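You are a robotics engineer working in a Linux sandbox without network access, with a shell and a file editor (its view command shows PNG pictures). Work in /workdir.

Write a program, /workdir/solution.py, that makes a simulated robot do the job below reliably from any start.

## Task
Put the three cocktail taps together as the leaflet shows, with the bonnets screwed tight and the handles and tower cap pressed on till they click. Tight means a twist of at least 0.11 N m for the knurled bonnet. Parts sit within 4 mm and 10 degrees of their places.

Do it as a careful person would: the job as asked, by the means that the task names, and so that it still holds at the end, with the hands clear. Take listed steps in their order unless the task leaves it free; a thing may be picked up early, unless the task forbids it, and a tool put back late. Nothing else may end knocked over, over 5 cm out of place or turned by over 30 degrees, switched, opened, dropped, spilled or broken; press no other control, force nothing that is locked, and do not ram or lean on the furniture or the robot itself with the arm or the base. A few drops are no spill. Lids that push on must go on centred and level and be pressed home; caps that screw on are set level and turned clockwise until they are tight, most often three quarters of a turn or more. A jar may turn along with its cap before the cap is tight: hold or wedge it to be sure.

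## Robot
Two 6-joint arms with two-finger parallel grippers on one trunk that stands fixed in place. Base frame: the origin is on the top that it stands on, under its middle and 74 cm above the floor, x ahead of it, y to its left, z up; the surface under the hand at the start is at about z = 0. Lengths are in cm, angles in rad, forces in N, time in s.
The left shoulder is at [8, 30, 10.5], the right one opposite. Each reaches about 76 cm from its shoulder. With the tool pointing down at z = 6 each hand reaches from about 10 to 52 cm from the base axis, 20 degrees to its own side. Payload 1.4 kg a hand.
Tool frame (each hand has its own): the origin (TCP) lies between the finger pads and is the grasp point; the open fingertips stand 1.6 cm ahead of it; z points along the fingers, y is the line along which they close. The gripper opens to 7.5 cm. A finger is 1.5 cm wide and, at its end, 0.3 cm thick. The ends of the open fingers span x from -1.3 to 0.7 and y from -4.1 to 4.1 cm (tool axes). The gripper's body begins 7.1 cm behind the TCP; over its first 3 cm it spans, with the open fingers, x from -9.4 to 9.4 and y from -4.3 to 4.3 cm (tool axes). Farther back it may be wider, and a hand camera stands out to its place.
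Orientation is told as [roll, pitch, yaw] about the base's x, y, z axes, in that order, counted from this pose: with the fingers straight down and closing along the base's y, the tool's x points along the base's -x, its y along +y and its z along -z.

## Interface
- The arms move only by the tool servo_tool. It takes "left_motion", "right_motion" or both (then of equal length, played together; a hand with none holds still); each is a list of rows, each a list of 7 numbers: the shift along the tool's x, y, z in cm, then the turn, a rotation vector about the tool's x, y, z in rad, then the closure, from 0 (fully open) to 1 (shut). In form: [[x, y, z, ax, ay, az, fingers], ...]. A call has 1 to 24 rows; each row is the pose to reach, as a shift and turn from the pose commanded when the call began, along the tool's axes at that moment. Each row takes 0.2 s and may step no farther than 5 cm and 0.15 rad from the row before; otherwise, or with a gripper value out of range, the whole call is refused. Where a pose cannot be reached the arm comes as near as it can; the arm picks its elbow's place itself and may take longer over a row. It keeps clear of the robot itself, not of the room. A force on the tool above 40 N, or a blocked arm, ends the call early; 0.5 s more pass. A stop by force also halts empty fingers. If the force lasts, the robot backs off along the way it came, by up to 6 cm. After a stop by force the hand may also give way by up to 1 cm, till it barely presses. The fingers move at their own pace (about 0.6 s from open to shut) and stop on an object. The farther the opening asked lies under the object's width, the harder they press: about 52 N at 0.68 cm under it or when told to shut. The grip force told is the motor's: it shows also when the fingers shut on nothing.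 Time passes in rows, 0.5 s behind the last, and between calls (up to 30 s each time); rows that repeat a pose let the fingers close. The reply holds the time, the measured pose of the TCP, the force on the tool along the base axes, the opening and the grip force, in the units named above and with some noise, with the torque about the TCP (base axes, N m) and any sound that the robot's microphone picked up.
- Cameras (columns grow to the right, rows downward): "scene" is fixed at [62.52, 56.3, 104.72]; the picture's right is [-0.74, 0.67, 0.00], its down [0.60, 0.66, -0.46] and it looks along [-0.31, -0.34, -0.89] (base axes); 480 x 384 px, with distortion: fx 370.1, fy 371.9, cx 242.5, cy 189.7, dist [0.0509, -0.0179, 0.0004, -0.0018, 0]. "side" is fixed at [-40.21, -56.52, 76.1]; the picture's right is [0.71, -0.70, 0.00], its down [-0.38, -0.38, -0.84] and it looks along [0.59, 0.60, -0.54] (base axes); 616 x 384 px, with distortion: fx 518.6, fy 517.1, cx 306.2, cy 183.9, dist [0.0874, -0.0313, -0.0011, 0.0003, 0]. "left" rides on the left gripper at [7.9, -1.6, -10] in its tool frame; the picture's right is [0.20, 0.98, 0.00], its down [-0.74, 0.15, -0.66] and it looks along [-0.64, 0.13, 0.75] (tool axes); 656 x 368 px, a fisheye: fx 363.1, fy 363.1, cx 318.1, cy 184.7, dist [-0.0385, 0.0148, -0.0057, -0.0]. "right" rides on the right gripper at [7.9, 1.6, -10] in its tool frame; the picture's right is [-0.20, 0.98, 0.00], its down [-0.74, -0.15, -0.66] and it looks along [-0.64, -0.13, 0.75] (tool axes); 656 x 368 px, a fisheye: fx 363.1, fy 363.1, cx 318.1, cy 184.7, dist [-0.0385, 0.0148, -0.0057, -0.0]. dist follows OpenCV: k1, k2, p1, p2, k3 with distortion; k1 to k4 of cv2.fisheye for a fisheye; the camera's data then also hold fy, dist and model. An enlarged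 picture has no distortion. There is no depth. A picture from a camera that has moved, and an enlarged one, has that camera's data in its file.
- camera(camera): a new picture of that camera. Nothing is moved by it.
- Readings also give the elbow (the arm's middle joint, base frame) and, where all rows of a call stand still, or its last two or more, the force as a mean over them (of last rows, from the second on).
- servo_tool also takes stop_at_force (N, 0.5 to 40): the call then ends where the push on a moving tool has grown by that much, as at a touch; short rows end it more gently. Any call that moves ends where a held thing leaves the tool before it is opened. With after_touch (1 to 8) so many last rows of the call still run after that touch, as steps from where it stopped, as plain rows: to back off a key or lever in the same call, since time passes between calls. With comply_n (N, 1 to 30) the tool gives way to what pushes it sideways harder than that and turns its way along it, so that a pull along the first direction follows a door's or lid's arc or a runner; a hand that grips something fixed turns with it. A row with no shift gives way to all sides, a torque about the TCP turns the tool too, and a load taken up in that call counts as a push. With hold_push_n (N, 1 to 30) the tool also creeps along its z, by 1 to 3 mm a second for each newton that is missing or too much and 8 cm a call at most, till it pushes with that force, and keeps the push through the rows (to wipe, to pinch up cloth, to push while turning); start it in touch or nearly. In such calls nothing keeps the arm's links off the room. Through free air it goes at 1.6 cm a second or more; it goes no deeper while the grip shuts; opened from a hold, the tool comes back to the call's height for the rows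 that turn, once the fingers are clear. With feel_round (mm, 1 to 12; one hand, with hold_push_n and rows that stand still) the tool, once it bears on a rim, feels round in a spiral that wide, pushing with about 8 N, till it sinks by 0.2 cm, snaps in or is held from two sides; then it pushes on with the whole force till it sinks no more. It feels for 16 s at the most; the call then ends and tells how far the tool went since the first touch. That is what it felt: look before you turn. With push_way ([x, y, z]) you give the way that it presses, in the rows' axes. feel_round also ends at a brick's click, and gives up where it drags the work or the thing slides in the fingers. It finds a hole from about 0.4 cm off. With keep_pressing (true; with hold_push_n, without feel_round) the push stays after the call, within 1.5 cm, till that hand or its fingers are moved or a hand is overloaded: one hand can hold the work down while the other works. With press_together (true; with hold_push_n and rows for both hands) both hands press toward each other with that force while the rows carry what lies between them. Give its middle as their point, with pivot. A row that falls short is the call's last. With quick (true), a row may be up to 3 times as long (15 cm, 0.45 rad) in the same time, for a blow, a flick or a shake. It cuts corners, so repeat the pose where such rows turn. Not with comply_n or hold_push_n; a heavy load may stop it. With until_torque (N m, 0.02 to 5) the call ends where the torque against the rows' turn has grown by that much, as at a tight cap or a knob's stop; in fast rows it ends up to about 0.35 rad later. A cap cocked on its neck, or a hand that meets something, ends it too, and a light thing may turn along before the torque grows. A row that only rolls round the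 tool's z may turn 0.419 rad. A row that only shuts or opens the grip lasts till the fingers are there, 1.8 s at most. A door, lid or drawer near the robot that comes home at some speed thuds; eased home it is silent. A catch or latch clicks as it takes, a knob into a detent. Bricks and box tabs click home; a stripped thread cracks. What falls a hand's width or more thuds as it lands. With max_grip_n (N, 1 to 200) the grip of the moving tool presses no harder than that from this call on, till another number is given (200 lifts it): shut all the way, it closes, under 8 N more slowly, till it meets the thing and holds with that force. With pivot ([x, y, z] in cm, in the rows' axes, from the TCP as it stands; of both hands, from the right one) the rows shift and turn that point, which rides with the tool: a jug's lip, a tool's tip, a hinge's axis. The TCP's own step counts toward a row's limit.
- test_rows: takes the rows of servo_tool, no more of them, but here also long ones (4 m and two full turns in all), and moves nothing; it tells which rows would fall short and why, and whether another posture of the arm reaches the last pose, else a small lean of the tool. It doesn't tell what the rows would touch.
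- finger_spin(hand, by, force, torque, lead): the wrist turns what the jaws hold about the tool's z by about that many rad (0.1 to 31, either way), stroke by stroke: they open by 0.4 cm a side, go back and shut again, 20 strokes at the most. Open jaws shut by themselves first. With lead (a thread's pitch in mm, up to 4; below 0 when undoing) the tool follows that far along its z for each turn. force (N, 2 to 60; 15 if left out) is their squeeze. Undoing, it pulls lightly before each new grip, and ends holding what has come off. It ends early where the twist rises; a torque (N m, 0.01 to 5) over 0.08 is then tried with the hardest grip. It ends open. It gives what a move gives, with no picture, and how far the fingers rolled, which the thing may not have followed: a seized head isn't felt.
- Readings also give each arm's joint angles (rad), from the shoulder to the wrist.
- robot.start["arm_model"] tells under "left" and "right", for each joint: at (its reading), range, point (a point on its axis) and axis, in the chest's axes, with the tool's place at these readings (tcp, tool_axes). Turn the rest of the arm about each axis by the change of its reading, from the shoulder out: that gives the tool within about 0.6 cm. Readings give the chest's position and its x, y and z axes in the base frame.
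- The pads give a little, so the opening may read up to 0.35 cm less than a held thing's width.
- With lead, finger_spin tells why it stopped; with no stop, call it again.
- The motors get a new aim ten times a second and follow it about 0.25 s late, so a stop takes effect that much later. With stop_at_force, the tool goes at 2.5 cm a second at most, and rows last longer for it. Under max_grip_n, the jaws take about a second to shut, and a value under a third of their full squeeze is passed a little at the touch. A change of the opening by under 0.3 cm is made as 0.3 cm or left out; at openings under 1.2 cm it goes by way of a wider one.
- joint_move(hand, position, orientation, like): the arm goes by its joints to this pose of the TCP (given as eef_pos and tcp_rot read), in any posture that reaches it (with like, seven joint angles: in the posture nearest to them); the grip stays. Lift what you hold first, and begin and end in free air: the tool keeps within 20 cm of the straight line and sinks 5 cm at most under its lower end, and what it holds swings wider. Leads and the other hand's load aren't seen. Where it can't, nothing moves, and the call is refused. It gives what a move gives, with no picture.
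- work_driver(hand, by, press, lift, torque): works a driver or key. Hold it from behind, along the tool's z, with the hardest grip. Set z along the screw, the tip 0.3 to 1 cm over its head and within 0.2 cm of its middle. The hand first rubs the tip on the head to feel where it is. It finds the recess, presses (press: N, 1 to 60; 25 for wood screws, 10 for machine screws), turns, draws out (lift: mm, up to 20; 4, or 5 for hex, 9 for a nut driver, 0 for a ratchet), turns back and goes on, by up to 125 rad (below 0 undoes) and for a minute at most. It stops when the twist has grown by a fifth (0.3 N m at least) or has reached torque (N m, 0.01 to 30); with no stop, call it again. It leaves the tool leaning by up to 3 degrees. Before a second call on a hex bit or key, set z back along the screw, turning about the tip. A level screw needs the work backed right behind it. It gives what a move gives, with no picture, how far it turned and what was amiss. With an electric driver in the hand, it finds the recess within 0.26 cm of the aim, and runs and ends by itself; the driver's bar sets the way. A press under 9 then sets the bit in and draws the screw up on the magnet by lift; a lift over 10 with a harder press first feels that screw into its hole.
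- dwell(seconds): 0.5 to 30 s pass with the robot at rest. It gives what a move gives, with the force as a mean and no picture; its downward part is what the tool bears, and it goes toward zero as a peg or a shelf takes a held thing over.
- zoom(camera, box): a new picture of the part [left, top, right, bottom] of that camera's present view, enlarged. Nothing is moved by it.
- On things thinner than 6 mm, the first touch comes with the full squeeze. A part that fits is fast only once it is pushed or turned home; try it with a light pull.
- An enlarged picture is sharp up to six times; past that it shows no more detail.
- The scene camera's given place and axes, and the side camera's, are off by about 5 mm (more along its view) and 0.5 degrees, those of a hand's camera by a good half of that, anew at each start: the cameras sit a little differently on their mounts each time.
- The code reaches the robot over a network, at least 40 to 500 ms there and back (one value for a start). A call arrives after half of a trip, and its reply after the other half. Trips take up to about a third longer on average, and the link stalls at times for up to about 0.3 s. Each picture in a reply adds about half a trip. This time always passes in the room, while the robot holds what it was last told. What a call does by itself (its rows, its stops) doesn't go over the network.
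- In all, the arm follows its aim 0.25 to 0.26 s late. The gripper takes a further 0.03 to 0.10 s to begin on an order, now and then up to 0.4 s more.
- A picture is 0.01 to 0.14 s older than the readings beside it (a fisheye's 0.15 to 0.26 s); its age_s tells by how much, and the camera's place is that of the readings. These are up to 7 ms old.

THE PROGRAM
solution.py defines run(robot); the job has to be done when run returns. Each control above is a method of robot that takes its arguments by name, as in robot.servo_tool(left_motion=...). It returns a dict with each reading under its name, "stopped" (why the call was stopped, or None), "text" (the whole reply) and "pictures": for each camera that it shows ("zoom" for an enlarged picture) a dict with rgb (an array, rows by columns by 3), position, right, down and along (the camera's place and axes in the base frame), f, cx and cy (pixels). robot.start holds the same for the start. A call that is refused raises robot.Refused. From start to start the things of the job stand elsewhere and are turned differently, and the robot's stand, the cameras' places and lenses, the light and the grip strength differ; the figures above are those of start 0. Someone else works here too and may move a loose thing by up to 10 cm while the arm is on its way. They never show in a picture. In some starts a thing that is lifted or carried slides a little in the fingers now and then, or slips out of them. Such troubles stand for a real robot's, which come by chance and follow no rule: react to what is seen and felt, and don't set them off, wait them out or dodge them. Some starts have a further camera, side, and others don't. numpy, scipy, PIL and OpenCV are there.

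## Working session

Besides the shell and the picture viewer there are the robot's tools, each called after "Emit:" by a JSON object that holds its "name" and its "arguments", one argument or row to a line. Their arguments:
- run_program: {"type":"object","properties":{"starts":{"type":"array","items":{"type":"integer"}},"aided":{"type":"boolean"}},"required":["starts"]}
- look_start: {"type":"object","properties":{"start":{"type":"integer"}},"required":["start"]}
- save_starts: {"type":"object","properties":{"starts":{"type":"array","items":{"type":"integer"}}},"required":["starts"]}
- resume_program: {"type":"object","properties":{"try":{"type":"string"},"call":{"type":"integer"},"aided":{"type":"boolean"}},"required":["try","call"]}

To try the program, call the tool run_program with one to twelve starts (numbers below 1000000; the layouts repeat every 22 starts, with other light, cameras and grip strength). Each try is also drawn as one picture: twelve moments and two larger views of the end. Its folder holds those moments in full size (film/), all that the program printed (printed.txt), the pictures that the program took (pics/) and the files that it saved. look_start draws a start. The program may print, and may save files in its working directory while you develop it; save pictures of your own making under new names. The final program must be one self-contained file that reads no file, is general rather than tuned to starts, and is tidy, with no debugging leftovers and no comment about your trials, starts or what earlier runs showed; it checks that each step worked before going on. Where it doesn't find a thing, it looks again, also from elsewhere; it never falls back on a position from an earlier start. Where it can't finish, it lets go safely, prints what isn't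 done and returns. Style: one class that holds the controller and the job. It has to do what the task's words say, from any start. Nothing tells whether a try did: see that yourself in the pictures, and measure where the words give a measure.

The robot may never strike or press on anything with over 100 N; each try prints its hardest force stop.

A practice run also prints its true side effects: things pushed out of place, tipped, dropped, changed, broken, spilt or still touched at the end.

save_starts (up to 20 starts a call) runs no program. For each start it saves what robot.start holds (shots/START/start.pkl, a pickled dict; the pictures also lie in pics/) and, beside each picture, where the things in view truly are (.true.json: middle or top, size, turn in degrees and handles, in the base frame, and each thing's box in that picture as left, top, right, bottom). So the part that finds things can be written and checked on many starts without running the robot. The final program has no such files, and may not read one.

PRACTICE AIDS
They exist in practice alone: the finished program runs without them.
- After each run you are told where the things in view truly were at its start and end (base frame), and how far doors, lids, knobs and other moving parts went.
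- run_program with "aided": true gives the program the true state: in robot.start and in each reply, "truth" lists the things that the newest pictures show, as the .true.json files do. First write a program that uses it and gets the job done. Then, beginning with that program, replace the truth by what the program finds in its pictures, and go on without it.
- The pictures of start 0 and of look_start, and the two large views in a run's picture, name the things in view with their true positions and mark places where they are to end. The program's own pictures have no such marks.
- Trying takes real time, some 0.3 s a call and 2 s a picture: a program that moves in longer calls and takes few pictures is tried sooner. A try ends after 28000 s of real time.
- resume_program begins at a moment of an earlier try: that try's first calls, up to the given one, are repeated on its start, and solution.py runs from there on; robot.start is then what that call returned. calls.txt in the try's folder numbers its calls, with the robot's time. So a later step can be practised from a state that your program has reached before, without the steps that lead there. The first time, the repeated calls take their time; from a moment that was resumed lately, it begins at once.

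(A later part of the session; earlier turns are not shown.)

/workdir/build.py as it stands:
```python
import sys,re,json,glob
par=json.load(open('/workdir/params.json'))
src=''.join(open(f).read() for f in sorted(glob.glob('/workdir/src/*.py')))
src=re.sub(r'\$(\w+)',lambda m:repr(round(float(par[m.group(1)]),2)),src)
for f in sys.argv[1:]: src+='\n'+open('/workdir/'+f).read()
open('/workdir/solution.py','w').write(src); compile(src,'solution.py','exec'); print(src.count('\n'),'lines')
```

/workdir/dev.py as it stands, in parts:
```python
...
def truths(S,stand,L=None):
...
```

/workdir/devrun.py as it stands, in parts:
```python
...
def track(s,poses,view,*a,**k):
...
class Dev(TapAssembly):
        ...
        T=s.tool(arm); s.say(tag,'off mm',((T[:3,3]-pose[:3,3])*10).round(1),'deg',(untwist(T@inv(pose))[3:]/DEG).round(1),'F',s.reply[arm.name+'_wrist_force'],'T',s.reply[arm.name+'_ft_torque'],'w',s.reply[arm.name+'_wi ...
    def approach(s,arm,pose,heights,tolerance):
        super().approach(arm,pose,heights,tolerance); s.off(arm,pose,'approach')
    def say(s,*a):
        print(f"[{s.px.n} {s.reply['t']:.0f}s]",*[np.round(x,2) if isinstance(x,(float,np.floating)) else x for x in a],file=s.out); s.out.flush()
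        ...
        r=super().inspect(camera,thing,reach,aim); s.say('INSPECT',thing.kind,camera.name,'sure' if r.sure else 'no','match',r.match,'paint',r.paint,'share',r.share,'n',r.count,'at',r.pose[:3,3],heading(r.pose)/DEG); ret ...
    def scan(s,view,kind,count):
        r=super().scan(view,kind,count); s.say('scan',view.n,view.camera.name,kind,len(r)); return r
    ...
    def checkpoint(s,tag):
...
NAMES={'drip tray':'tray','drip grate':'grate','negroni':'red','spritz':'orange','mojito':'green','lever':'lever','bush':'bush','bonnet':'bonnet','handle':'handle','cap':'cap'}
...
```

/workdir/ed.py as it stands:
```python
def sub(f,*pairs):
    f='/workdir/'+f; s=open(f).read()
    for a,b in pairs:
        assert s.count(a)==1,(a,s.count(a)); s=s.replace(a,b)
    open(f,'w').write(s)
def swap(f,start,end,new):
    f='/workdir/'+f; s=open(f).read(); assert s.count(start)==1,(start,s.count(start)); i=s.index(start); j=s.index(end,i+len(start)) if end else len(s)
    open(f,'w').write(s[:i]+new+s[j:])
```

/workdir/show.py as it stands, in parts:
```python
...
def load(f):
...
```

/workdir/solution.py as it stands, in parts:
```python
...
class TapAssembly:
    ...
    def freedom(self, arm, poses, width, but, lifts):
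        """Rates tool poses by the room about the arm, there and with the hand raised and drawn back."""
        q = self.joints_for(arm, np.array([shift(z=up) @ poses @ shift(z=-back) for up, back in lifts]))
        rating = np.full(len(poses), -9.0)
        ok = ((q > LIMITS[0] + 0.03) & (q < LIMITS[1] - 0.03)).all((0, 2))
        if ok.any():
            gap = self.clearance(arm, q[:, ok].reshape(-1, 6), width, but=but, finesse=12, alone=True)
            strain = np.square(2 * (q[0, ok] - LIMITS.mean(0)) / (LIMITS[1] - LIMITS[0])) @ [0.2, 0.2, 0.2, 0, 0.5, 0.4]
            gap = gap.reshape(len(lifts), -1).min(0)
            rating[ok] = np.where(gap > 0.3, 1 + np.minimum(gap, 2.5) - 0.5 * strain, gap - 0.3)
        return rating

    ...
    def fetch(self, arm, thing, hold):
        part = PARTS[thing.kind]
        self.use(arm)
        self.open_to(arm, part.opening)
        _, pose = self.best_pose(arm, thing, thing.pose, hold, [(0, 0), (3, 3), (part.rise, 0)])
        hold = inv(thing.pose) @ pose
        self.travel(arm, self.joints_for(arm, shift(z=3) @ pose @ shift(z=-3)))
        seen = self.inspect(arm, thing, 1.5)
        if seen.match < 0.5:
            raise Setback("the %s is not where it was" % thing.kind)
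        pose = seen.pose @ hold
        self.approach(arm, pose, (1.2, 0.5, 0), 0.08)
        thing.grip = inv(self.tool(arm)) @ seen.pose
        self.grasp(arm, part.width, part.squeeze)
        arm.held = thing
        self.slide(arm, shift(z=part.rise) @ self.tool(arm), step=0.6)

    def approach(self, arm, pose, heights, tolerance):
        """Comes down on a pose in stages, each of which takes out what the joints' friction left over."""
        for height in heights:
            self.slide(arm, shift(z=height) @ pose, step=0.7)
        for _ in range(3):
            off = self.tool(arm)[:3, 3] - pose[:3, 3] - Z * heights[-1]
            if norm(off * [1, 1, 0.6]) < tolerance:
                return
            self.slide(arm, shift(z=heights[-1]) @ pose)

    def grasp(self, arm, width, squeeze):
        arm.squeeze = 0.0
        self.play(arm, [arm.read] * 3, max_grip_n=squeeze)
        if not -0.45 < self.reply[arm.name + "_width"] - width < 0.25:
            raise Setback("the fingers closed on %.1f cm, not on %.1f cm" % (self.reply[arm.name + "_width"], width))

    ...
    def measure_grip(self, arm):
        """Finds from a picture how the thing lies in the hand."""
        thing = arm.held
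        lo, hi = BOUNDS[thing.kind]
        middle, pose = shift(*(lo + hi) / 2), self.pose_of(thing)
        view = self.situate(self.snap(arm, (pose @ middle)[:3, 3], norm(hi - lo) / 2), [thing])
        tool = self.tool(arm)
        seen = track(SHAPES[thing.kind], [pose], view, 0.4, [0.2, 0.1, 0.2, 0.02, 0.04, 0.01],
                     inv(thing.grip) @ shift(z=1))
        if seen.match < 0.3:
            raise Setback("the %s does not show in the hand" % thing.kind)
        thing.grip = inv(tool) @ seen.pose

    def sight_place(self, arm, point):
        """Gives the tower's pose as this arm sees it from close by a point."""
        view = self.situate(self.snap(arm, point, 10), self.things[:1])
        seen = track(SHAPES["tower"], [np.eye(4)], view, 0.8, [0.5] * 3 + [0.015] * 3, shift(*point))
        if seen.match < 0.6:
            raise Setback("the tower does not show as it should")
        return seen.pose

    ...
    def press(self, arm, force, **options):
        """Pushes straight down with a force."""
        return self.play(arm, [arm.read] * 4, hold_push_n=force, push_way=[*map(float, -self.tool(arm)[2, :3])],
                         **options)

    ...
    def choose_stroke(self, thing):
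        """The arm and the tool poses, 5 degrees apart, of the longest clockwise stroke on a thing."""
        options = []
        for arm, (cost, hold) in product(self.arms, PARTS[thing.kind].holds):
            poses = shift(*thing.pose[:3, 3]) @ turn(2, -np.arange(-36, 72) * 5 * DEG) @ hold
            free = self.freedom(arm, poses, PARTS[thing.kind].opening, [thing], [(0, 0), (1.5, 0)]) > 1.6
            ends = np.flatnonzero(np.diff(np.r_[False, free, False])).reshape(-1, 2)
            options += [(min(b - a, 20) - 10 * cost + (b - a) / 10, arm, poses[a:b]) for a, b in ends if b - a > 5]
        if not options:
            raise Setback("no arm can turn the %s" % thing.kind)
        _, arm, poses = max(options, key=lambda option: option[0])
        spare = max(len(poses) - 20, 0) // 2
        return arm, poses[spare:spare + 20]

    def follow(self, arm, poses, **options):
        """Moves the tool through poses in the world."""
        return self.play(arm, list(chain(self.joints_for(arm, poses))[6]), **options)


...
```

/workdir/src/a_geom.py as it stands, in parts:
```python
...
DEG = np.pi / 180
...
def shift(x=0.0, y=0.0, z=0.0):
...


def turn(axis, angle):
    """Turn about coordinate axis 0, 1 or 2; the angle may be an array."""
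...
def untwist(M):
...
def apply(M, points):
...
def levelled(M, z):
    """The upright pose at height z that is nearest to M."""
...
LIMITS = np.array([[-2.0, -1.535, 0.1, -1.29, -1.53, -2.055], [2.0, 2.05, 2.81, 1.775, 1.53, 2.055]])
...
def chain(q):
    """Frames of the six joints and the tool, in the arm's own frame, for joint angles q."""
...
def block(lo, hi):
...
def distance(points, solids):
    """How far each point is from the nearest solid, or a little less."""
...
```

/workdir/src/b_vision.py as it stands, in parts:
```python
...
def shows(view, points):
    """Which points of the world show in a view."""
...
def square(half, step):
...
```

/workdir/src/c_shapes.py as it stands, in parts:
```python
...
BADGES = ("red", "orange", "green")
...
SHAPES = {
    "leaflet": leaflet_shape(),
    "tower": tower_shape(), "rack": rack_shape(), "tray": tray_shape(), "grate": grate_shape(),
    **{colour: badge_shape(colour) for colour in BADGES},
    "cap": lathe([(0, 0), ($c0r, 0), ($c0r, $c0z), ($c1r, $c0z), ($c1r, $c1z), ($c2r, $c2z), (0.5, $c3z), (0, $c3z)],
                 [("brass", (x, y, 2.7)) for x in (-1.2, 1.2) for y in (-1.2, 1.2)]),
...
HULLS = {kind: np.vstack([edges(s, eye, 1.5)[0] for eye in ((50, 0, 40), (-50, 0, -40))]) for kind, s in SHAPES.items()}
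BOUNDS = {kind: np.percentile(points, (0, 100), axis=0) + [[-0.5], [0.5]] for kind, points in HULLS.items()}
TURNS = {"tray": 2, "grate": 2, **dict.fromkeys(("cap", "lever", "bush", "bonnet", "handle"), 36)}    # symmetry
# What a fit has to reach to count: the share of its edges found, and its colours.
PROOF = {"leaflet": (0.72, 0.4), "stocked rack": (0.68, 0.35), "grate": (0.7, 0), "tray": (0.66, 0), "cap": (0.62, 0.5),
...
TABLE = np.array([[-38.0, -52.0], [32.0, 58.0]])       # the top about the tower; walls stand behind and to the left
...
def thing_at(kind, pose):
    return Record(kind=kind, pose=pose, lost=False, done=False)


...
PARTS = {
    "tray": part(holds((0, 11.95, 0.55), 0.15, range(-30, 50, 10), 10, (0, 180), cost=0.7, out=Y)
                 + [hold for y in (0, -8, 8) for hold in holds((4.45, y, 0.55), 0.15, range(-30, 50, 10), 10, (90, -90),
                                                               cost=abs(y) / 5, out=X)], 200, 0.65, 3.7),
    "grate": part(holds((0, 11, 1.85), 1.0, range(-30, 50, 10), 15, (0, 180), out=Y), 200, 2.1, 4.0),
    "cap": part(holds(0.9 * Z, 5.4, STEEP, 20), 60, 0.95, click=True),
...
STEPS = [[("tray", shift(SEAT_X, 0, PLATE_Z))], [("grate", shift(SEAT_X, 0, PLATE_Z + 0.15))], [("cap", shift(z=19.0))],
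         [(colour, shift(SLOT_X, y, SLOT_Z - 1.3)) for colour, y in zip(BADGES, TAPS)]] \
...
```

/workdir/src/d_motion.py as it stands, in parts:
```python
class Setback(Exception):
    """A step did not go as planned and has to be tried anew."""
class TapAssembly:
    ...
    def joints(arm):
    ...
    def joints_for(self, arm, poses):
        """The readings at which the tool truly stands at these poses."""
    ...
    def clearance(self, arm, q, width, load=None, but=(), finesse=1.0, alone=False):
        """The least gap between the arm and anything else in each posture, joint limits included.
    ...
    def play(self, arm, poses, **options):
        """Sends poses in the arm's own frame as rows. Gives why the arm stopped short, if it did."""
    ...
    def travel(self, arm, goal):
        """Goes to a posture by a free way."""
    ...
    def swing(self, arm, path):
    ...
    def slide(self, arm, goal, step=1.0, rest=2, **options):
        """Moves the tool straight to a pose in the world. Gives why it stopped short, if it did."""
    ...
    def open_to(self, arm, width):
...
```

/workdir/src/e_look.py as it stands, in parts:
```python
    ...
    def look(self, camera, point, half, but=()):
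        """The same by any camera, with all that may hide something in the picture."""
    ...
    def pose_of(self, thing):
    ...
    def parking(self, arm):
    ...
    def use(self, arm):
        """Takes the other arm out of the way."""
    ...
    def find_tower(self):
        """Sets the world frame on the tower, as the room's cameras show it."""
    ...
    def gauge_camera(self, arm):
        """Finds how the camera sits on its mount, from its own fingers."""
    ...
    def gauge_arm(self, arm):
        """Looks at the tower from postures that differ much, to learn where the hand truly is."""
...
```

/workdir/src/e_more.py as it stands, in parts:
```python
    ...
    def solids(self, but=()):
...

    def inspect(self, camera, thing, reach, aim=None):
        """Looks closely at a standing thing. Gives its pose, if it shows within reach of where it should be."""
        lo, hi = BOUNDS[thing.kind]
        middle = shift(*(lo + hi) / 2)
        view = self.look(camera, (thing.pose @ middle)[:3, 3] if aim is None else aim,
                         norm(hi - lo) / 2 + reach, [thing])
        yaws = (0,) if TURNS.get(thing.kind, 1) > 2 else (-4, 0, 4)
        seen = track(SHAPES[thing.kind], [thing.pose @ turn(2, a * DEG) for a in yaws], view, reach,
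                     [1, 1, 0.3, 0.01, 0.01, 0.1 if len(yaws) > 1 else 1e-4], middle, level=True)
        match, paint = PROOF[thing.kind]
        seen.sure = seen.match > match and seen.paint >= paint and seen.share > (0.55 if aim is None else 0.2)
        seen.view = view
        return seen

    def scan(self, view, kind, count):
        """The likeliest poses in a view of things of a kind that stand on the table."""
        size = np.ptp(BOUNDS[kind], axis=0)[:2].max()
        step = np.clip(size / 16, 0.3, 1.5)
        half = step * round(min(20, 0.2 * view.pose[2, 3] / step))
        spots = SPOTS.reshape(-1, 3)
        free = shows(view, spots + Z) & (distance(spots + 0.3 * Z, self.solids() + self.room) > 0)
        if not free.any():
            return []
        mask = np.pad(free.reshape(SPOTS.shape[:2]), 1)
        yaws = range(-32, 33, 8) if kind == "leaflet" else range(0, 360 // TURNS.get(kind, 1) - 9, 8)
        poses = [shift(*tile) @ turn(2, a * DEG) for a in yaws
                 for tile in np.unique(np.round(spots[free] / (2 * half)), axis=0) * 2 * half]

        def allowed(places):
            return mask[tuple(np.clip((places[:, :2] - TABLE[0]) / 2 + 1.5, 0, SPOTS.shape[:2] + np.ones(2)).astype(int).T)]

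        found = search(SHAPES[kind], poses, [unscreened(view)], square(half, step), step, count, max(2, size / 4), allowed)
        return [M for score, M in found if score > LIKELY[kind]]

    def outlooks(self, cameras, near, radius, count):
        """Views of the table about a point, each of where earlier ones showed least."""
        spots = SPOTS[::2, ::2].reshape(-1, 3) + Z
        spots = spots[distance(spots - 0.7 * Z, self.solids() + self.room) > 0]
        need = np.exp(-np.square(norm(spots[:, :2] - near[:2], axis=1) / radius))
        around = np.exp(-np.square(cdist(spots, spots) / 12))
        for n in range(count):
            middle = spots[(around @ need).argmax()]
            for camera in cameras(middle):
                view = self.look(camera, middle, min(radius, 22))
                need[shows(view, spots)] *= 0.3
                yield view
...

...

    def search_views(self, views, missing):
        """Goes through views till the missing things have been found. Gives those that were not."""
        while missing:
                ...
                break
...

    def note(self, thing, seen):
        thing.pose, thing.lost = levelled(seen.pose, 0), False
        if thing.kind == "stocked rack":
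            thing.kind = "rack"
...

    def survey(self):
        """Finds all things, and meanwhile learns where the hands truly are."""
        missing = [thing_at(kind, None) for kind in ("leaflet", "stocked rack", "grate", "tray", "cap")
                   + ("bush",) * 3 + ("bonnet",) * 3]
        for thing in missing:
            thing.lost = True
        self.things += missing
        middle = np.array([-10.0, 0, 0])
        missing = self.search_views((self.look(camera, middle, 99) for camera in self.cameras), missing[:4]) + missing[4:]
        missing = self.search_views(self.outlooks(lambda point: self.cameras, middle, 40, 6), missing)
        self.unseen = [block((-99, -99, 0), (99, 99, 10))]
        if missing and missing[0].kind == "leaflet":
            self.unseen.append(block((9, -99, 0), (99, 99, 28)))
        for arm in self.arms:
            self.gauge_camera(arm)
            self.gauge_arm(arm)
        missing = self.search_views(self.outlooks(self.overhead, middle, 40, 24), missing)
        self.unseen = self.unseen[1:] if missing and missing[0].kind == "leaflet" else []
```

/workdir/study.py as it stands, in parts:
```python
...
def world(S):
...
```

```bash
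cd /workdir && cat > insp.py <<'E'
from dev import *
for run in sorted(glob.glob('runs/%03d_*'%int(sys.argv[1]))):
    S=int(run.split('start')[1]); L=pickle.load(open(run+'/log.pkl','rb')); T=truths(S%22,L['stand'],L); out=[]
    for l in open(run+'/log.txt'):
        if 'Trace' in l or 'Error' in l or 'Setback' in l: print(l)
        m=re.match(r'\[(\d+) .*INSPECT (.*) (\w+) (sure|no) match (\S+) paint (\S+) share (\S+) n (\d+) at \[(.*)\]',l)
        if not m: continue
        kind=m[2].split()[-1]; p=np.array(m[9].split(),float); e=min([norm(t.pose[:2,3]-p[:2]) for t in T if t.kind==kind]+[99])
        out.append(f"{m[1]}{m[3][:2]}:{kind[:4]}{'+' if m[4]=='sure' else '-'}{m[5]}/{m[6]}/{m[7]}"+(f'[T{e:.1f}]' if e<2.5 else f'[{p[0]:.0f},{p[1]:.0f}]'))
    print(S,' '.join(out)); print('   lost',[t.kind for t in L['things'] if t.lost])
E
python3 insp.py 21
```

```text
0 6sc:leaf-0.48/0.5/1.0[-23,21] 7sc:leaf+0.85/0.83/0.81[13,27] 8sc:rack+0.8/0.97/1.0[T1.0] 9sc:grat+0.83/0.86/1.0[T0.9] 10sc:tray+0.86/0.0/1.0[T0.9] 12sc:cap-0.27/0.0/1.0[-32,-33] 13sc:cap-0.3/0.0/0.75[-32,27] 14sc:bush+0.77/1.0/1.0[T0.9] 15sc:bush+0.77/1.0/1.0[T0.9] 16sc:bush+0.78/1.0/1.0[T0.9] 17sc:bonn+0.67/1.0/1.0[T0.7] 18sc:bonn-0.38/1.0/1.0[-25,-28] 19sc:bonn-0.56/0.0/0.16[-17,-18] 20sc:bonn-0.43/0.0/0.22[-26,11] 22si:cap-0.82/1.0/0.48[T1.2] 23si:cap-0.38/1.0/0.49[T0.2] 24si:bonn+0.65/1.0/1.0[T0.8] 25si:bonn-0.32/1.0/0.96[-18,-4] 26si:bonn-0.41/1.0/1.0[-34,-7] 27si:bonn-0.44/1.0/1.0[-35,-10] 29sc:cap+0.82/1.0/1.0[T0.9] 30sc:bonn-0.39/1.0/1.0[14,-20] 32si:bonn-0.33/1.0/0.95[-17,-4] 33si:bonn-0.32/1.0/1.0[-19,-5] 34si:bonn+0.53/1.0/0.66[-1,18]
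   lost []
13 6sc:leaf+0.86/0.89/0.84[14,35] 7sc:grat-0.57/0.84/0.91[-3,19] 8sc:grat+0.76/0.96/0.96[T2.3] 9sc:tray+0.81/0.0/1.0[T1.2] 11si:rack+0.8/1.0/1.0[T1.0] 13sc:cap-0.3/0.0/0.31[6,8] 14sc:cap-0.31/0.0/1.0[-35,4] 15sc:cap-0.28/0.0/1.0[-36,7] 16sc:bonn-0.14/1.0/0.9[-23,0] 17sc:bonn+0.51/1.0/0.87[-0,18] 18sc:bonn-0.11/1.0/1.0[-21,1] 19sc:bonn-0.18/1.0/1.0[-4,-18] 20sc:bonn-0.31/1.0/0.96[-18,11] 22si:cap-0.25/0.0/1.0[-34,-23] 23si:bush+0.74/1.0/1.0[T0.9] 24si:bush+0.78/1.0/1.0[T0.9] 25si:bonn+0.71/1.0/1.0[T0.9] 26si:bonn+0.63/1.0/1.0[T0.9] 28sc:cap-0.84/0.0/0.37[T1.1] 29sc:cap-0.28/0.0/0.31[6,8] 31si:cap+0.81/1.0/1.0[T1.0] 33sc:bush+0.71/1.0/1.0[T0.7]
   lost []
4 6sc:leaf+0.85/0.88/0.96[15,38] 7sc:grat-0.28/0.57/0.84[-2,30] 8sc:grat-0.27/0.57/0.79[-0,29] 9sc:tray+0.75/0.0/0.79[-2,32] 11si:rack+0.83/0.94/1.0[T0.7] 12si:grat+0.86/1.0/0.73[T1.7] 14sc:cap-0.47/0.0/1.0[-37,-4] 15sc:cap-0.46/0.0/1.0[-39,-7] 16sc:cap-0.1/0.0/0.54[10,9] 17sc:bush+0.8/1.0/1.0[T0.8] 18sc:bush+0.82/1.0/1.0[T0.7] 19sc:bonn+0.59/1.0/1.0[T0.8] 20sc:bonn+0.6/1.0/1.0[-20,-32] 21sc:bonn-0.46/0.0/1.0[-15,-18] 22sc:bonn-0.29/1.0/1.0[-13,-19] 23sc:bonn-0.22/1.0/1.0[-30,2] 25si:cap-0.2/0.95/0.84[-11,-28] 26si:cap-0.31/0.97/0.86[-7,-29] 27si:cap-0.25/0.8/0.93[-8,-26] 28si:bonn+0.7/1.0/1.0[T0.8] 30sc:cap-0.82/0.91/0.22[T1.2] 31sc:cap-0.38/0.5/0.44[T2.1] 32sc:cap-0.08/0.0/0.59[11,9] 34si:cap-0.2/0.94/0.86[-10,-28] 35si:cap-0.22/0.95/0.9[-10,-28] 36si:cap-0.3/0.98/0.86[-8,-30] 38sc:cap-0.09/0.0/0.54[10,9] 40si:cap-0.27/0.89/1.0[-7,-42] 41si:cap-0.28/1.0/1.01[-8,-39] 42si:bush+0.77/1.0/1.0[T0.7] 44sc:cap-0.82/0.92/0.22[T1.2] 45sc:cap-0.09/0.0/0.54[10,9] 46sc:cap-0.83/0.86/0.22[T1.2] 48si:cap-0.21/0.95/0.85[-10,-28] 49si:cap-0.26/0.74/0.93[-8,-25] 50si:cap-0.32/0.99/0.86[-8,-30] 52sc:cap-0.36/1.0/0.97[-6,-40] 53sc:cap-0.42/1.0/0.7[-4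,-40] 55si:cap-0.26/0.88/1.0[-7,-42] 56si:cap-0.29/1.0/1.0[-8,-39] 58sc:cap-0.82/0.93/0.22[T1.3] 59sc:cap-0.06/0.0/0.51[10,9] 60sc:cap-0.83/0.86/0.22[T1.2] 62si:cap-0.19/0.94/0.86[-10,-28] 63si:cap-0.29/1.0/1.0[-8,-39] 64si:cap-0.27/0.78/0.93[-8,-26] 93le:cap-0.74/1.0/0.29[T1.5] 94le:cap-0.16/0.24/0.7[T1.7] 97le:cap+0.8/1.0/0.98[T1.7]
   lost []
7 6sc:leaf+0.85/0.89/1.0[13,28] 7sc:rack+0.8/1.0/0.89[T0.6] 8sc:grat-0.79/1.0/0.39[T0.4] 9sc:grat-0.44/0.7/0.26[-5,18] 11si:grat-0.6/0.62/0.61[-2,25] 12si:grat-0.55/0.7/0.7[-2,18] 13si:grat-0.23/0.11/0.43[10,11] 15sc:cap-0.54/0.0/0.23[-6,21] 16sc:cap-0.42/0.0/1.0[-37,-13] 17sc:bonn-0.4/0.0/0.57[-24,-8] 18sc:bonn-0.7/1.0/0.26[-4,21] 19sc:bonn-0.61/1.0/0.48[-4,31] 20sc:bonn-0.27/1.0/1.0[-35,-12] 21sc:bonn+0.6/1.0/0.63[-4,33] 23si:cap-0.38/0.0/0.47[-22,27] 24si:bush+0.74/1.0/1.0[T0.3] 25si:bush+0.74/1.0/1.0[T0.2] 26si:bonn+0.66/1.0/1.0[-29,-30] 27si:bonn+0.59/1.0/1.0[T0.4] 29sc:cap-0.79/0.72/0.47[T0.3] 30sc:cap-0.35/1.0/0.54[T2.2] 32si:grat-0.27/0.05/0.47[10,10] 33si:cap+0.78/1.0/1.0[T0.3] 35sc:grat-0.56/0.67/0.51[-2,33] 36sc:grat-0.65/0.75/0.31[T2.5] 38si:grat-0.44/0.73/0.59[-2,25] 39si:grat-0.55/0.69/0.7[-2,18] 40si:grat-0.28/0.04/0.47[10,10] 42sc:bush+0.74/1.0/1.0[T0.7] 78le:grat+0.79/0.62/0.91[T0.6] 79le:tray+0.74/0.0/0.95[T0.6]
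   lost []
9 6sc:leaf+0.86/0.79/0.94[14,37] 7sc:rack+0.83/1.0/1.0[T1.4] 8sc:grat+0.85/0.89/0.89[T1.1] 9sc:tray-0.22/0.0/0.35[-38,-22] 10sc:tray+0.78/0.0/1.0[T1.1] 12sc:cap-0.0/0.0/0.0[2,17] 13sc:cap-0.62/0.0/0.16[9,12] 14sc:cap-0.31/0.0/0.39[15,16] 15sc:bush+0.78/1.0/1.0[T1.2] 16sc:bonn-0.68/0.0/0.22[0,18] 17sc:bonn-0.39/0.0/0.87[-7,15] 18sc:bonn+0.6/0.56/0.65[-6,18] 19sc:bonn-0.36/1.0/1.0[-16,-13] 21si:bush+0.79/1.0/1.0[T1.0] 22si:bonn+0.69/1.0/1.0[T1.1] 23si:bonn-0.48/0.72/0.83[-9,26] 25sc:cap-0.0/0.0/0.0[2,17] 26sc:cap-0.0/0.0/0.0[2,22] 27sc:cap-0.64/0.0/0.16[9,12] 28sc:bonn-0.0/0.0/0.0[1,18] 29sc:bonn-0.46/0.0/0.38[1,28] 31si:cap+0.82/1.0/1.0[T1.1] 32si:bush+0.8/1.0/1.0[T1.1] 33si:bonn+0.65/1.0/1.0[T1.1]
   lost []
```

```bash
cd /workdir && python3 - <<'E'
from ed import *
sub('src/e_more.py',
("""    def inspect(self""",'''    def occupied(self, points, things):
        """Which points lie within the outline of a thing or of the robot's stand, seen from above."""
        taken = distance(points * [1, 1, 0] + 0.3 * Z, self.room) < 0
        for thing in things:
            if not thing.lost:
                hull = apply(inv(levelled(thing.pose, 0)) @ thing.pose, HULLS[thing.kind])[:, :2]
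                local = apply(inv(levelled(thing.pose, 0)), points)[:, :2]
                taken |= ((local > hull.min(0) - 0.5) & (local < hull.max(0) + 0.5)).all(1)
        return taken

    def surer(self, kind):
        """The things that are no easier to mistake than those of a kind."""
        return [thing for thing in self.things if RANK.get(thing.kind, 0) <= RANK[kind]]

    def inspect(self'''),
("seen.share > (0.55 if aim is None else 0.2)","seen.share > (share if aim is None else 0.2)"),
("match, paint = PROOF[thing.kind]","match, paint, share = PROOF[thing.kind]"),
("(distance(spots + 0.3 * Z, self.solids() + self.room) > 0)","~self.occupied(spots, self.surer(kind))"),
("spots = spots[distance(spots - 0.7 * Z, self.solids() + self.room) > 0]","spots = spots[~self.occupied(spots, self.things)]"))
swap('src/e_more.py',"    def search_views(","    def note(",'''    def missing(self, kinds):
        return [thing for thing in self.things if thing.lost and thing.kind in kinds]

    def search_views(self, views, kinds=LIKELY):
        """Goes through views till no thing of these kinds is missing."""
        while self.missing(kinds) and (view := next(views, None)):
            for kind in kinds:
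                wanted = self.missing([kind])
                for M in self.scan(view, kind, len(wanted) + 2) if wanted else ():
                    if wanted and not self.occupied(M[None, :3, 3], self.surer(kind))[0]:
                        seen = self.inspect(view.camera, thing_at(kind, M), 5 if TURNS.get(kind, 1) < 3 else 1)
                        if seen.sure:
                            self.note(wanted.pop(), seen)

''')
sub('src/e_more.py',
("""        if thing.kind == "stocked rack":""","""        for other in self.things:
            if RANK.get(other.kind, 0) > RANK[thing.kind] and not other.lost and not other.done:
                other.lost = self.occupied(other.pose[None, :3, 3], [thing])[0]
        if thing.kind == "stocked rack":"""))
swap('src/e_more.py',"    def survey(",None,'''    def survey(self):
        """Finds all things, and meanwhile learns where the hands truly are."""
        self.things += [thing_at(kind, None) for kind in (*LIKELY, "bush", "bush", "bonnet", "bonnet")]
        middle = np.array([-10.0, 0, 0])
        self.search_views((self.look(camera, middle, 99) for camera in self.cameras), list(LIKELY)[:4])
        self.search_views(self.outlooks(lambda point: self.cameras, middle, 40, 5))
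        self.unseen = [block((-99, -99, 0), (99, 99, 10)), block((9, -99, 0), (99, 99, 28))][:1 + len(self.missing(["leaflet"]))]
        for arm in self.arms:
            self.gauge_camera(arm)
            self.gauge_arm(arm)
        self.search_views(self.outlooks(self.overhead, middle, 40, 24))
        self.unseen = self.unseen[1:] if self.missing(["leaflet"]) else []

    def find_again(self, thing):
        """Looks for a thing that is not where it was: near there first, then all over the table."""
        near = thing.pose[:3, 3]
        for cameras, radius, count in ((lambda point: self.cameras, 14, 1), (self.overhead, 14, 4),
                                       (lambda point: self.cameras, 40, 5), (self.overhead, 40, 14)):
            self.search_views(self.outlooks(cameras, near, radius, count), [thing.kind])
''')
swap('src/c_shapes.py',"# What a fit has to reach","TABLE = ",'''# What a fit has to reach to count: the share of its edges found, its colours, and the share of it that shows.
PROOF = {"leaflet": (0.72, 0.4, 0.5), "stocked rack": (0.68, 0.35, 0.55), "grate": (0.7, 0, 0.45),
         "tray": (0.66, 0, 0.6), "cap": (0.65, 0.5, 0.45), "bush": (0.6, 0.5, 0.7), "bonnet": (0.52, 0, 0.75),
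         "lever": (0.5, 0, 0.5), "handle": (0.55, 0, 0.5), **dict.fromkeys(BADGES, (0.55, 0.3, 0.5))}
# The things on the table, the most striking first, and the score from which a place is worth a closer look.
LIKELY = {"leaflet": 0.5, "stocked rack": 0.38, "grate": 0.42, "tray": 0.42, "cap": 0.42, "bush": 0.55, "bonnet": 0.25}
RANK = {kind: i for i, kind in enumerate(LIKELY)}
''')
sub('src/c_shapes.py',("pose=pose, lost=False, done=False","pose=pose, lost=pose is None, done=False"))
E
cat > src/f_work.py <<'E'

    # ------------------------------------------------------------ planning

    def freedom(self, arm, poses, width, but, lifts):
        """Rates tool poses by the room about the arm, there and with the hand raised and drawn back."""
        q = self.joints_for(arm, np.array([shift(z=up) @ poses @ shift(z=-back) for up, back in lifts]))
        rating = np.full(len(poses), -9.0)
        ok = ((q > LIMITS[0] + 0.03) & (q < LIMITS[1] - 0.03)).all((0, 2))
        if ok.any():
            gap = self.clearance(arm, q[:, ok].reshape(-1, 6), width, but=but, finesse=12, alone=True)
            strain = np.square(2 * (q[0, ok] - LIMITS.mean(0)) / (LIMITS[1] - LIMITS[0])) @ [0.2, 0.2, 0.2, 0, 0.5, 0.4]
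            gap = gap.reshape(len(lifts), -1).min(0)
            rating[ok] = np.where(gap > 0.3, 1 + np.minimum(gap, 2.5) - 0.5 * strain, gap - 0.3)
        return rating

    def best_pose(self, arm, thing, at, hold):
        """Of the tool poses that hold a thing at a pose in the same way, the best: (rating, pose)."""
        turns = TURNS.get(thing.kind, 1)
        poses = at @ turn(2, np.arange(turns) * 2 * np.pi / turns) @ hold.pose
        rating = self.freedom(arm, poses, hold.opening, [thing], PARTS[thing.kind].lifts)
        return rating.max(), poses[rating.argmax()]

    @staticmethod
    def beside(thing, hold, place):
        """A hold shifted by as much as the thing is set down beside a place on the tower."""
        part = PARTS[thing.kind]
        if not part.aside or place[2, 3] < 0.3:
            return hold
        return Record(**{**vars(hold), "pose": shift(*(part.aside * hold.out + part.depth * Z)) @ hold.pose})

    def ratings(self, thing, at, setting=False):
        return np.array([[self.best_pose(arm, thing, at, self.beside(thing, hold, at) if setting else hold)[0]
                          for hold in PARTS[thing.kind].holds] for arm in self.arms])

    def stations(self, thing):
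        """Free places where a thing can be set down to be taken anew."""
        others = [other for other in self.things if other is not thing]
        if thing.kind in BADGES:
            return [place for _, place in STEPS[3]
                    if all(other.lost or norm(other.pose[:3, 3] - place[:3, 3]) > 2 for other in self.things)]
        if thing.kind not in LIKELY:
            return []
        spots = apply(self.stand, [(x, y, 0) for x in (22, 32, 42) for y in range(-48, 49, 12)]) * [1, 1, 0]
        places = [shift(*spot) @ turn(2, a * DEG) for spot in spots for a in ((0,) if TURNS[thing.kind] > 2 else (0, 90))]
        margin = np.vstack([HULLS[thing.kind] + 3 * way for way in (X, -X, Y, -Y, 0 * X)])
        return [place for place in places if (place[:2, 3] > TABLE[0] + 4).all()
                and not self.occupied(apply(place, margin), others).any()]

    def plan(self, thing, goal):
        """The arm, the hold and the place for a thing's next move: its goal, or else a station on the way."""
        holds = PARTS[thing.kind].holds

        def worth(take, put):
            least = np.minimum(take, put)
            return np.where(least > 0, least + 0.1 * np.maximum(take, put) - [hold.cost for hold in holds], -99)

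        take, put = self.ratings(thing, thing.pose), self.ratings(thing, goal, True)
        options = [(worth(take, put).max(), worth(take, put), goal)]
        if options[0][0] < 1.5 and min(take.max(), put.max()) > 0:
            for place in self.stations(thing):
                there = self.ratings(thing, place)
                options.append((min(worth(take, there).max(), worth(there, put).max()) - 1.2, worth(take, there), place))
        value, table, place = max(options, key=lambda option: option[0])
        i, j = np.unravel_index(table.argmax(), table.shape)
        return Record(value=value, thing=thing, arm=self.arms[i], hold=holds[j], place=place)

    # ------------------------------------------------------------ taking things

    def reach_for(self, arm, thing, pose, opening):
        """Brings the open hand near a pose at a thing and looks at it. Gives the pose as it then should be."""
        hold = inv(thing.pose) @ pose
        self.use(arm)
        self.open_to(arm, opening)
        arm.drift = np.eye(4)
        self.travel(arm, self.joints_for(arm, shift(z=2) @ pose @ shift(z=-3)))
        if thing.pose[2, 3] > 10 or self.occupied(thing.pose[None, :3, 3], self.things[:1])[0]:
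            found = self.sight_on_tower(arm, thing, pose[:3, 3])
        else:
            seen = self.inspect(arm, thing, 1.5, pose[:3, 3] if PARTS[thing.kind].aside else None)
            found, thing.pose = seen.sure, seen.pose if seen.sure else thing.pose
        if not found:
            thing.lost = True
            raise Setback("the %s is not where it was" % thing.kind)
        return thing.pose @ hold

    def fetch(self, arm, thing, hold):
        part = PARTS[thing.kind]
        pose = self.reach_for(arm, thing, self.best_pose(arm, thing, thing.pose, hold)[1], hold.opening)
        self.approach(arm, pose, (1.8, 0.6, 0), 0.08)
        thing.grip, thing.hold = inv(self.tool(arm)) @ thing.pose, hold
        self.grasp(arm, hold.width, part.squeeze)
        arm.held = thing
        stop = self.slide(arm, shift(z=part.lifts[1][0]) @ self.tool(arm), step=0.6)
        if stop:
            raise Setback("the %s did not come up: %s" % (thing.kind, stop))

    def approach(self, arm, pose, heights, tolerance):
        """Comes down on a pose in stages, each of which takes out what the joints' friction left over."""
        for height in heights:
            self.slide(arm, shift(z=height) @ pose, step=0.6)
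        for _ in range(3):
            off = self.tool(arm)[:3, 3] - pose[:3, 3] - Z * heights[-1]
            if norm(off * [1, 1, 0.6]) < tolerance or norm(off) > 0.5:
                return
            self.slide(arm, shift(z=heights[-1]) @ pose)

    def grasp(self, arm, width, squeeze):
        arm.squeeze = 0.0
        self.play(arm, [arm.read] * 3, max_grip_n=squeeze)
        if not self.holds_width(arm, width):
            raise Setback("the fingers closed on %.1f cm, not on %.1f cm" % (self.reply[arm.name + "_width"], width))

    def holds_width(self, arm, width):
        return -0.45 < self.reply[arm.name + "_width"] - width < 0.25

    # ------------------------------------------------------------ placing things

    def measure_grip(self, arm):
        """Finds from a picture how the thing lies in the hand."""
        thing, tool = arm.held, self.tool(arm)
        lo, hi = BOUNDS[thing.kind]
        pose, long = self.pose_of(thing), PARTS[thing.kind].aside
        view = self.look(arm, apply(pose, (lo + hi) / 2), norm(hi - lo) / 2, [thing])
        pivot = inv(thing.grip) @ shift(z=1)
        poses = [pose @ pivot @ turn(0, a * DEG) @ inv(pivot) for a in ((-6, -3, 0, 3, 6) if long else (0,))]
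        seen = track(SHAPES[thing.kind], poses, view, 0.4, [0.2, 0.1, 0.2, 0.03, 0.04, 0.02], pivot)
        if seen.match < 0.3:
            raise Setback("the %s does not show in the hand" % thing.kind)
        thing.grip = inv(tool) @ seen.pose

    def sight_place(self, arm, point):
        """Takes out the arm's error near a point of the tower, from how its camera shows the tower there."""
        view = self.look(arm, point, 10 if point[2] > 10 else 16, self.things[:1])
        seen = track(SHAPES["tower"], [np.eye(4)], view, 0.8, [0.5] * 3 + [0.015] * 3, shift(*point))
        if seen.match < 0.55:
            raise Setback("the tower does not show as it should")
        arm.drift = inv(seen.pose) @ arm.drift

    def sight_on_tower(self, arm, thing, point):
        """Finds just how a thing sits on the tower. Gives whether it is about where it should be."""
        self.sight_place(arm, point)
        lo, hi = BOUNDS[thing.kind]
        middle, long = shift(*(lo + hi) / 2), PARTS[thing.kind].aside
        view = self.look(arm, point if long else (thing.pose @ middle)[:3, 3], norm(hi - lo) / 2 + 1, [thing])
        poses = [shift(z=z) @ thing.pose for z in ((0,) if long else (-0.5, 0, 0.5, 1))]
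        spread = [0.4, 0.4, 0.5, 0.06, 0.06, 0.03] if long else [0.08, 0.08, 0.5, 0.03, 0.03, 0.01]
        seen = track(SHAPES[thing.kind], poses, view, 0.8 if long else 0.15, spread, middle, level=True)
        if seen.match < PROOF[thing.kind][0] - 0.1:
            return False
        thing.pose = seen.pose
        return True

    def put(self, arm, place):
        """Carries the held thing to a place, sets it there and lets go."""
        thing = arm.held
        part = PARTS[thing.kind]
        on_table = place[2, 3] < 0.3
        depth = 0 if on_table or part.aside else part.depth
        hold = Record(**{**vars(thing.hold), "pose": inv(thing.grip)})
        rating, pose = self.best_pose(arm, thing, place, self.beside(thing, hold, place))
        if rating < -0.2:
            raise Setback("the %s lies in the hand so that it cannot be put down" % thing.kind)
        place = pose @ thing.grip
        self.use(arm)
        self.travel(arm, self.joints_for(arm, shift(z=depth + 1.5) @ pose))
        self.measure_grip(arm)
        if not on_table:
            self.slide(arm, shift(z=depth + 0.8) @ place @ inv(thing.grip), step=0.4)
            self.sight_place(arm, pose[:3, 3] if part.aside else place[:3, 3] + Z * depth)
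        pose = place @ inv(thing.grip)
        self.approach(arm, pose, (depth + 0.5, depth + 0.25), 0.06)
        self.slide(arm, shift(z=-0.3 if depth else -0.1) @ pose, step=0.25, stop_at_force=8)
        if depth and self.height_over(arm, pose) > 0.35 + 0.5 * part.click:
            self.press(arm, 10, feel_round=3)
            if self.height_over(arm, pose) > 0.35 + 0.5 * part.click:
                raise Setback("the %s does not go in" % thing.kind)
        clicked = part.click and not on_table and self.press_home(arm)
        self.release(arm, place)
        return clicked

    def height_over(self, arm, pose):
        return self.tool(arm)[2, 3] - pose[2, 3]

    def press(self, arm, force, **options):
        """Pushes straight down with a force."""
        return self.play(arm, [arm.read] * 4, hold_push_n=force, push_way=[*map(float, -self.tool(arm)[2, :3])],
                         **options)

    def press_home(self, arm):
        """Presses harder and harder till a click is heard."""
        start, self.sounds = self.tool(arm), []
        for force in (12, 18, 24, 30):
            if not any("snap" in sound or "click" in sound for sound in self.sounds):
                self.press(arm, force)
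        self.slide(arm, start)
        return any("snap" in sound or "click" in sound for sound in self.sounds)

    def release(self, arm, pose):
        thing, arm.held = arm.held, None
        thing.pose = pose
        self.open_to(arm, thing.hold.opening)
        self.withdraw(arm)

    def withdraw(self, arm):
        self.slide(arm, shift(z=2) @ self.tool(arm) @ shift(z=-3))

    # ------------------------------------------------------------ pushing the tray and the grate home

    def nudge(self, thing, goal):
        """Pushes or pulls a thing by a wall toward its goal, with one finger. Gives whether that was needed."""
        goal = max((goal, goal @ turn(2, np.pi)), key=lambda M: M[:3, 0] @ thing.pose[:3, 0])
        options = []
        for hold, half, way in product(PARTS[thing.kind].holds, turn(2, [0, np.pi]), (-1, 1)):
            out, spot = half[:3, :3] @ hold.out, (half @ hold.pose @ shift(z=1.5))[:3, 3]
            need = way * (apply(goal, spot) - apply(thing.pose, spot)) @ goal[:3, :3] @ out
            beyond = 4.2 + hold.width / 2 if way < 0 else 3.75 - hold.width / 2
            if need > 0.15:
                options.append((need, way * goal[:3, :3] @ out, hold.cost,
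                                shift(*(out * beyond + 0.55 * Z)) @ half @ hold.pose))
        if not options:
            return False
        need, way, cost, holds = (np.array(v) for v in zip(*options))
        begin, end = thing.pose @ holds, thing.pose @ holds
        begin[:, :3, 3] -= 0.6 * way
        end[:, :3, 3] += need[:, None] * way
        free = np.array([np.minimum(self.freedom(arm, begin, 7.5, [thing], [(0, 0), (2.5, 0), (2, 3)]),
                                    self.freedom(arm, end, 7.5, [thing], [(0, 0), (2, 3)])) for arm in self.arms])
        value = np.where(free > 0, free - cost + 4 * need / need.max(), -99)
        if value.max() < -9:
            raise Setback("no finger gets at the %s to push it" % thing.kind)
        i, j = np.unravel_index(value.argmax(), value.shape)
        arm, spot = self.arms[i], (holds[j] @ shift(z=1.5))[:3, 3]
        begin = self.reach_for(arm, thing, begin[j], 7.5)
        need = (apply(goal, spot) - apply(thing.pose, spot)) @ way[j]
        self.approach(arm, begin, (2.0, 0), 0.15)
        self.slide(arm, shift(*(way[j] * (0.6 + need))) @ begin, step=0.3, stop_at_force=12)
        self.slide(arm, shift(*(-0.3 * way[j])) @ self.tool(arm))
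        self.withdraw(arm)
        thing.pose = goal
        if not self.sight_on_tower(arm, thing, self.tool(arm)[:3, 3] * [1, 1, 0] + 4 * way[j] + 2 * Z):
            raise Setback("the %s does not show in its place" % thing.kind)
        return True

    # ------------------------------------------------------------ screwing

    def choose_stroke(self, thing):
        """The arm, the hold and the tool poses, 5 degrees apart, of a long clockwise stroke on a thing."""
        options = []
        for arm, hold in product(self.arms, PARTS[thing.kind].holds):
            poses = shift(*thing.pose[:3, 3]) @ turn(2, -np.arange(-36, 72) * 5 * DEG) @ hold.pose
            free = self.freedom(arm, poses, hold.opening, [thing], [(0, 0), (-0.5, 0), (2, 3)]) > 1.6
            ends = np.flatnonzero(np.diff(np.r_[False, free, False])).reshape(-1, 2)
            options += [(min(b - a, 23) - 10 * hold.cost + (b - a) / 10, arm, hold, poses[a:b])
                        for a, b in ends if b - a > 5]
        if not options:
            raise Setback("no arm can turn the %s" % thing.kind)
        _, arm, hold, poses = max(options, key=lambda option: option[0])
        spare = max(len(poses) - 23, 0) // 2
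        return arm, hold, poses[spare:spare + 23]

    def follow(self, arm, poses, **options):
        """Moves the tool through poses in the world."""
        return self.play(arm, list(chain(self.joints_for(arm, poses))[6]), **options)

    def screw(self, thing, goal):
        """Turns a bonnet down, stroke by stroke, till it is tight. The light grip slips before the thread can strip."""
        thing.pose = goal
        arm, hold, poses = self.choose_stroke(thing)
        self.reach_for(arm, thing, poses[0], hold.opening)
        self.approach(arm, poses[0], (1.5, 0), 0.1)
        turned = 0
        while turned < 5 * 360:
            self.grasp(arm, hold.width, 25)
            stop = self.follow(arm, poses[[*range(1, len(poses)), -1]], hold_push_n=3, until_torque=0.15,
                               push_way=[*map(float, -self.tool(arm)[2, :3])])
            reached = norm(untwist(inv(poses) @ self.tool(arm))[:, 3:], axis=1).argmin()
            turned += 5 * reached
            if stop:
                axis = shift(*goal[:3, 3])
                self.follow(arm, axis @ turn(2, -np.array([3, 6, 9, 12, 12]) * DEG) @ inv(axis) @ self.tool(arm))
            self.open_to(arm, hold.opening)
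            if stop:
                break
            poses = shift(z=-0.15 * 5 * reached / 360) @ poses
            self.follow(arm, poses[[*range(reached - 1, -1, -1), 0, 0]])
            self.approach(arm, poses[0], (0,), 0.1)
        self.withdraw(arm)
        thing.pose = shift(z=-0.5) @ goal
        if not stop or not self.sight_on_tower(arm, thing, goal[:3, 3] + 2 * Z) or thing.pose[2, 3] > goal[2, 3] - 0.25:
            raise Setback("the bonnet did not go down tight")
E
cat > src/g_job.py <<'E'

    # ------------------------------------------------------------ the job

    def next_move(self, kind, goal):
        """The best move of any loose thing of a kind toward a goal."""
        moves = [self.plan(thing, goal) for thing in self.things if thing.kind == kind and not thing.done and not thing.lost]
        return max(moves, key=lambda move: move.value, default=Record(value=-99))

    def best_order(self, step):
        """The order of a step's parts in which they are least in each other's way."""
        options = []
        for order in permutations(step):
            before, values = [dict(vars(thing)) for thing in self.things], []
            for kind, goal in order:
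                move = self.next_move(kind, goal)
                values.append(move.value)
                if move.value > -9:
                    move.thing.pose, move.thing.done = goal, True
            for thing, state in zip(self.things, before):
                vars(thing).update(state)
            options.append((min(values) + 0.2 * sum(values), order))
            if min(values) > 2:
                break
        return max(options, key=lambda option: option[0])[1]

    def mount(self, kind, goal):
        """Brings a thing of a kind to its goal and makes it fast there."""
        for _ in range(4):
            move = self.next_move(kind, goal)
            if move.value < -9:
                raise Setback("no arm can carry the %s to its place" % kind)
            self.fetch(move.arm, move.thing, move.hold)
            clicked = self.put(move.arm, move.place)
            if move.place is goal:
                break
        thing, part = move.thing, PARTS[kind]
        if not self.sight_on_tower(move.arm, thing, (thing.pose @ thing.hold.pose)[:3, 3] if part.aside else goal[:3, 3] + 2 * Z):
            raise Setback("the %s does not show in its place" % kind)
        if part.aside:
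            for _ in range(6):
                if not self.nudge(thing, goal):
                    break
        if kind == "bonnet":
            self.screw(thing, goal)
        if part.click and not clicked:
            raise Setback("the %s did not click" % kind)
        thing.done = True

    def get_ready(self):
        for arm in self.arms:
            q, goal = self.joints(arm), self.parking(arm)
            self.swing(arm, [q, np.r_[q[0], goal[1:]], goal])
        self.find_tower()
        self.survey()
E
cat > x6.py <<'E'
def experiment(d):
    if not STATE: d.get_ready(); d.checkpoint('ready')
    for step in STEPS:
        step=[(k,g) for k,g in step if not any(t.done and t.kind==k and norm(t.pose[:3,3]-g[:3,3])<2 for t in d.things)]
        for kind,goal in (d.best_order(step) if len(step)>1 else step):
            d.say('STEP',kind,goal[:3,3]); d.mount(kind,goal); d.checkpoint('done '+kind)
E
python3 - <<'E'
from ed import *
sub('devrun.py',("    def scan(s,view","""    def tr(s,thing):
        T=next((e[3]['truth'] for e in s.px.log[::-1] if e[3].get('truth')),[]); p=apply(inv(s.stand)@s.pose_of(thing),BOUNDS[thing.kind].mean(0))
        T=[t for t in T if NAMES[next(k for k in NAMES if k in t['name'])]==thing.kind]
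        if T: t=min(T,key=lambda t:norm(t['centre']-p)); return 'true',t['centre'],t['foot_top_z'],t['yaw'],t['tilt']
        return ('?',)
    def fetch(s,arm,thing,hold):
        s.say('fetch',thing.kind,arm.name,'tilt',np.arccos(-hold.pose[2,2])/DEG,'w',hold.width,hold.out); super().fetch(arm,thing,hold); s.off(arm,s.tool(arm),'lifted')
    def measure_grip(s,arm):
        super().measure_grip(arm); s.say('   held',*s.tr(arm.held))
    def release(s,arm,pose):
        t=arm.held; s.off(arm,pose@inv(t.grip),'release'); s.say('   ',*s.tr(t)); super().release(arm,pose)
    def press(s,arm,force,**o):
        s.say('   before press',s.tool(arm)[:3,3],*s.tr(arm.held)); r=super().press(arm,force,**o); s.say('   after',s.tool(arm)[:3,3],s.reply[arm.name+'_wrist_force'],*s.tr(arm.held)); return r
    def sight_on_tower(s,arm,thing,point):
        r=super().sight_on_tower(arm,thing,point); s.say('SEEN',thing.kind,r,thing.pose[:3,3],(untwist(thing.pose)[3:]/DEG).round(1),'tilt',np.arccos(thing.pose[2,2])/DEG,*s.tr(thing)); return r
    def follow(s,arm,poses,**o):
        r=super().follow(arm,poses,**o)
        if arm.squeeze is not None: s.say('   stroke',len(poses),s.reply[arm.name+'_ft_torque'],*s.tr(Record(kind='bonnet',pose=shift(*s.tool(arm)[:3,3]))))
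        return r
    def scan(s,view"""),
("""    def approach(s,arm,pose,heights,tolerance):
        super().approach(arm,pose,heights,tolerance); s.off(arm,pose,'approach')""","""    def approach(s,arm,pose,heights,tolerance):
        super().approach(arm,pose,heights,tolerance)
        if len(heights)>1: s.off(arm,shift(z=heights[-1])@pose,'approach')"""))
E
python3 build.py devrun.py x6.py
```

```text
1563 lines
```

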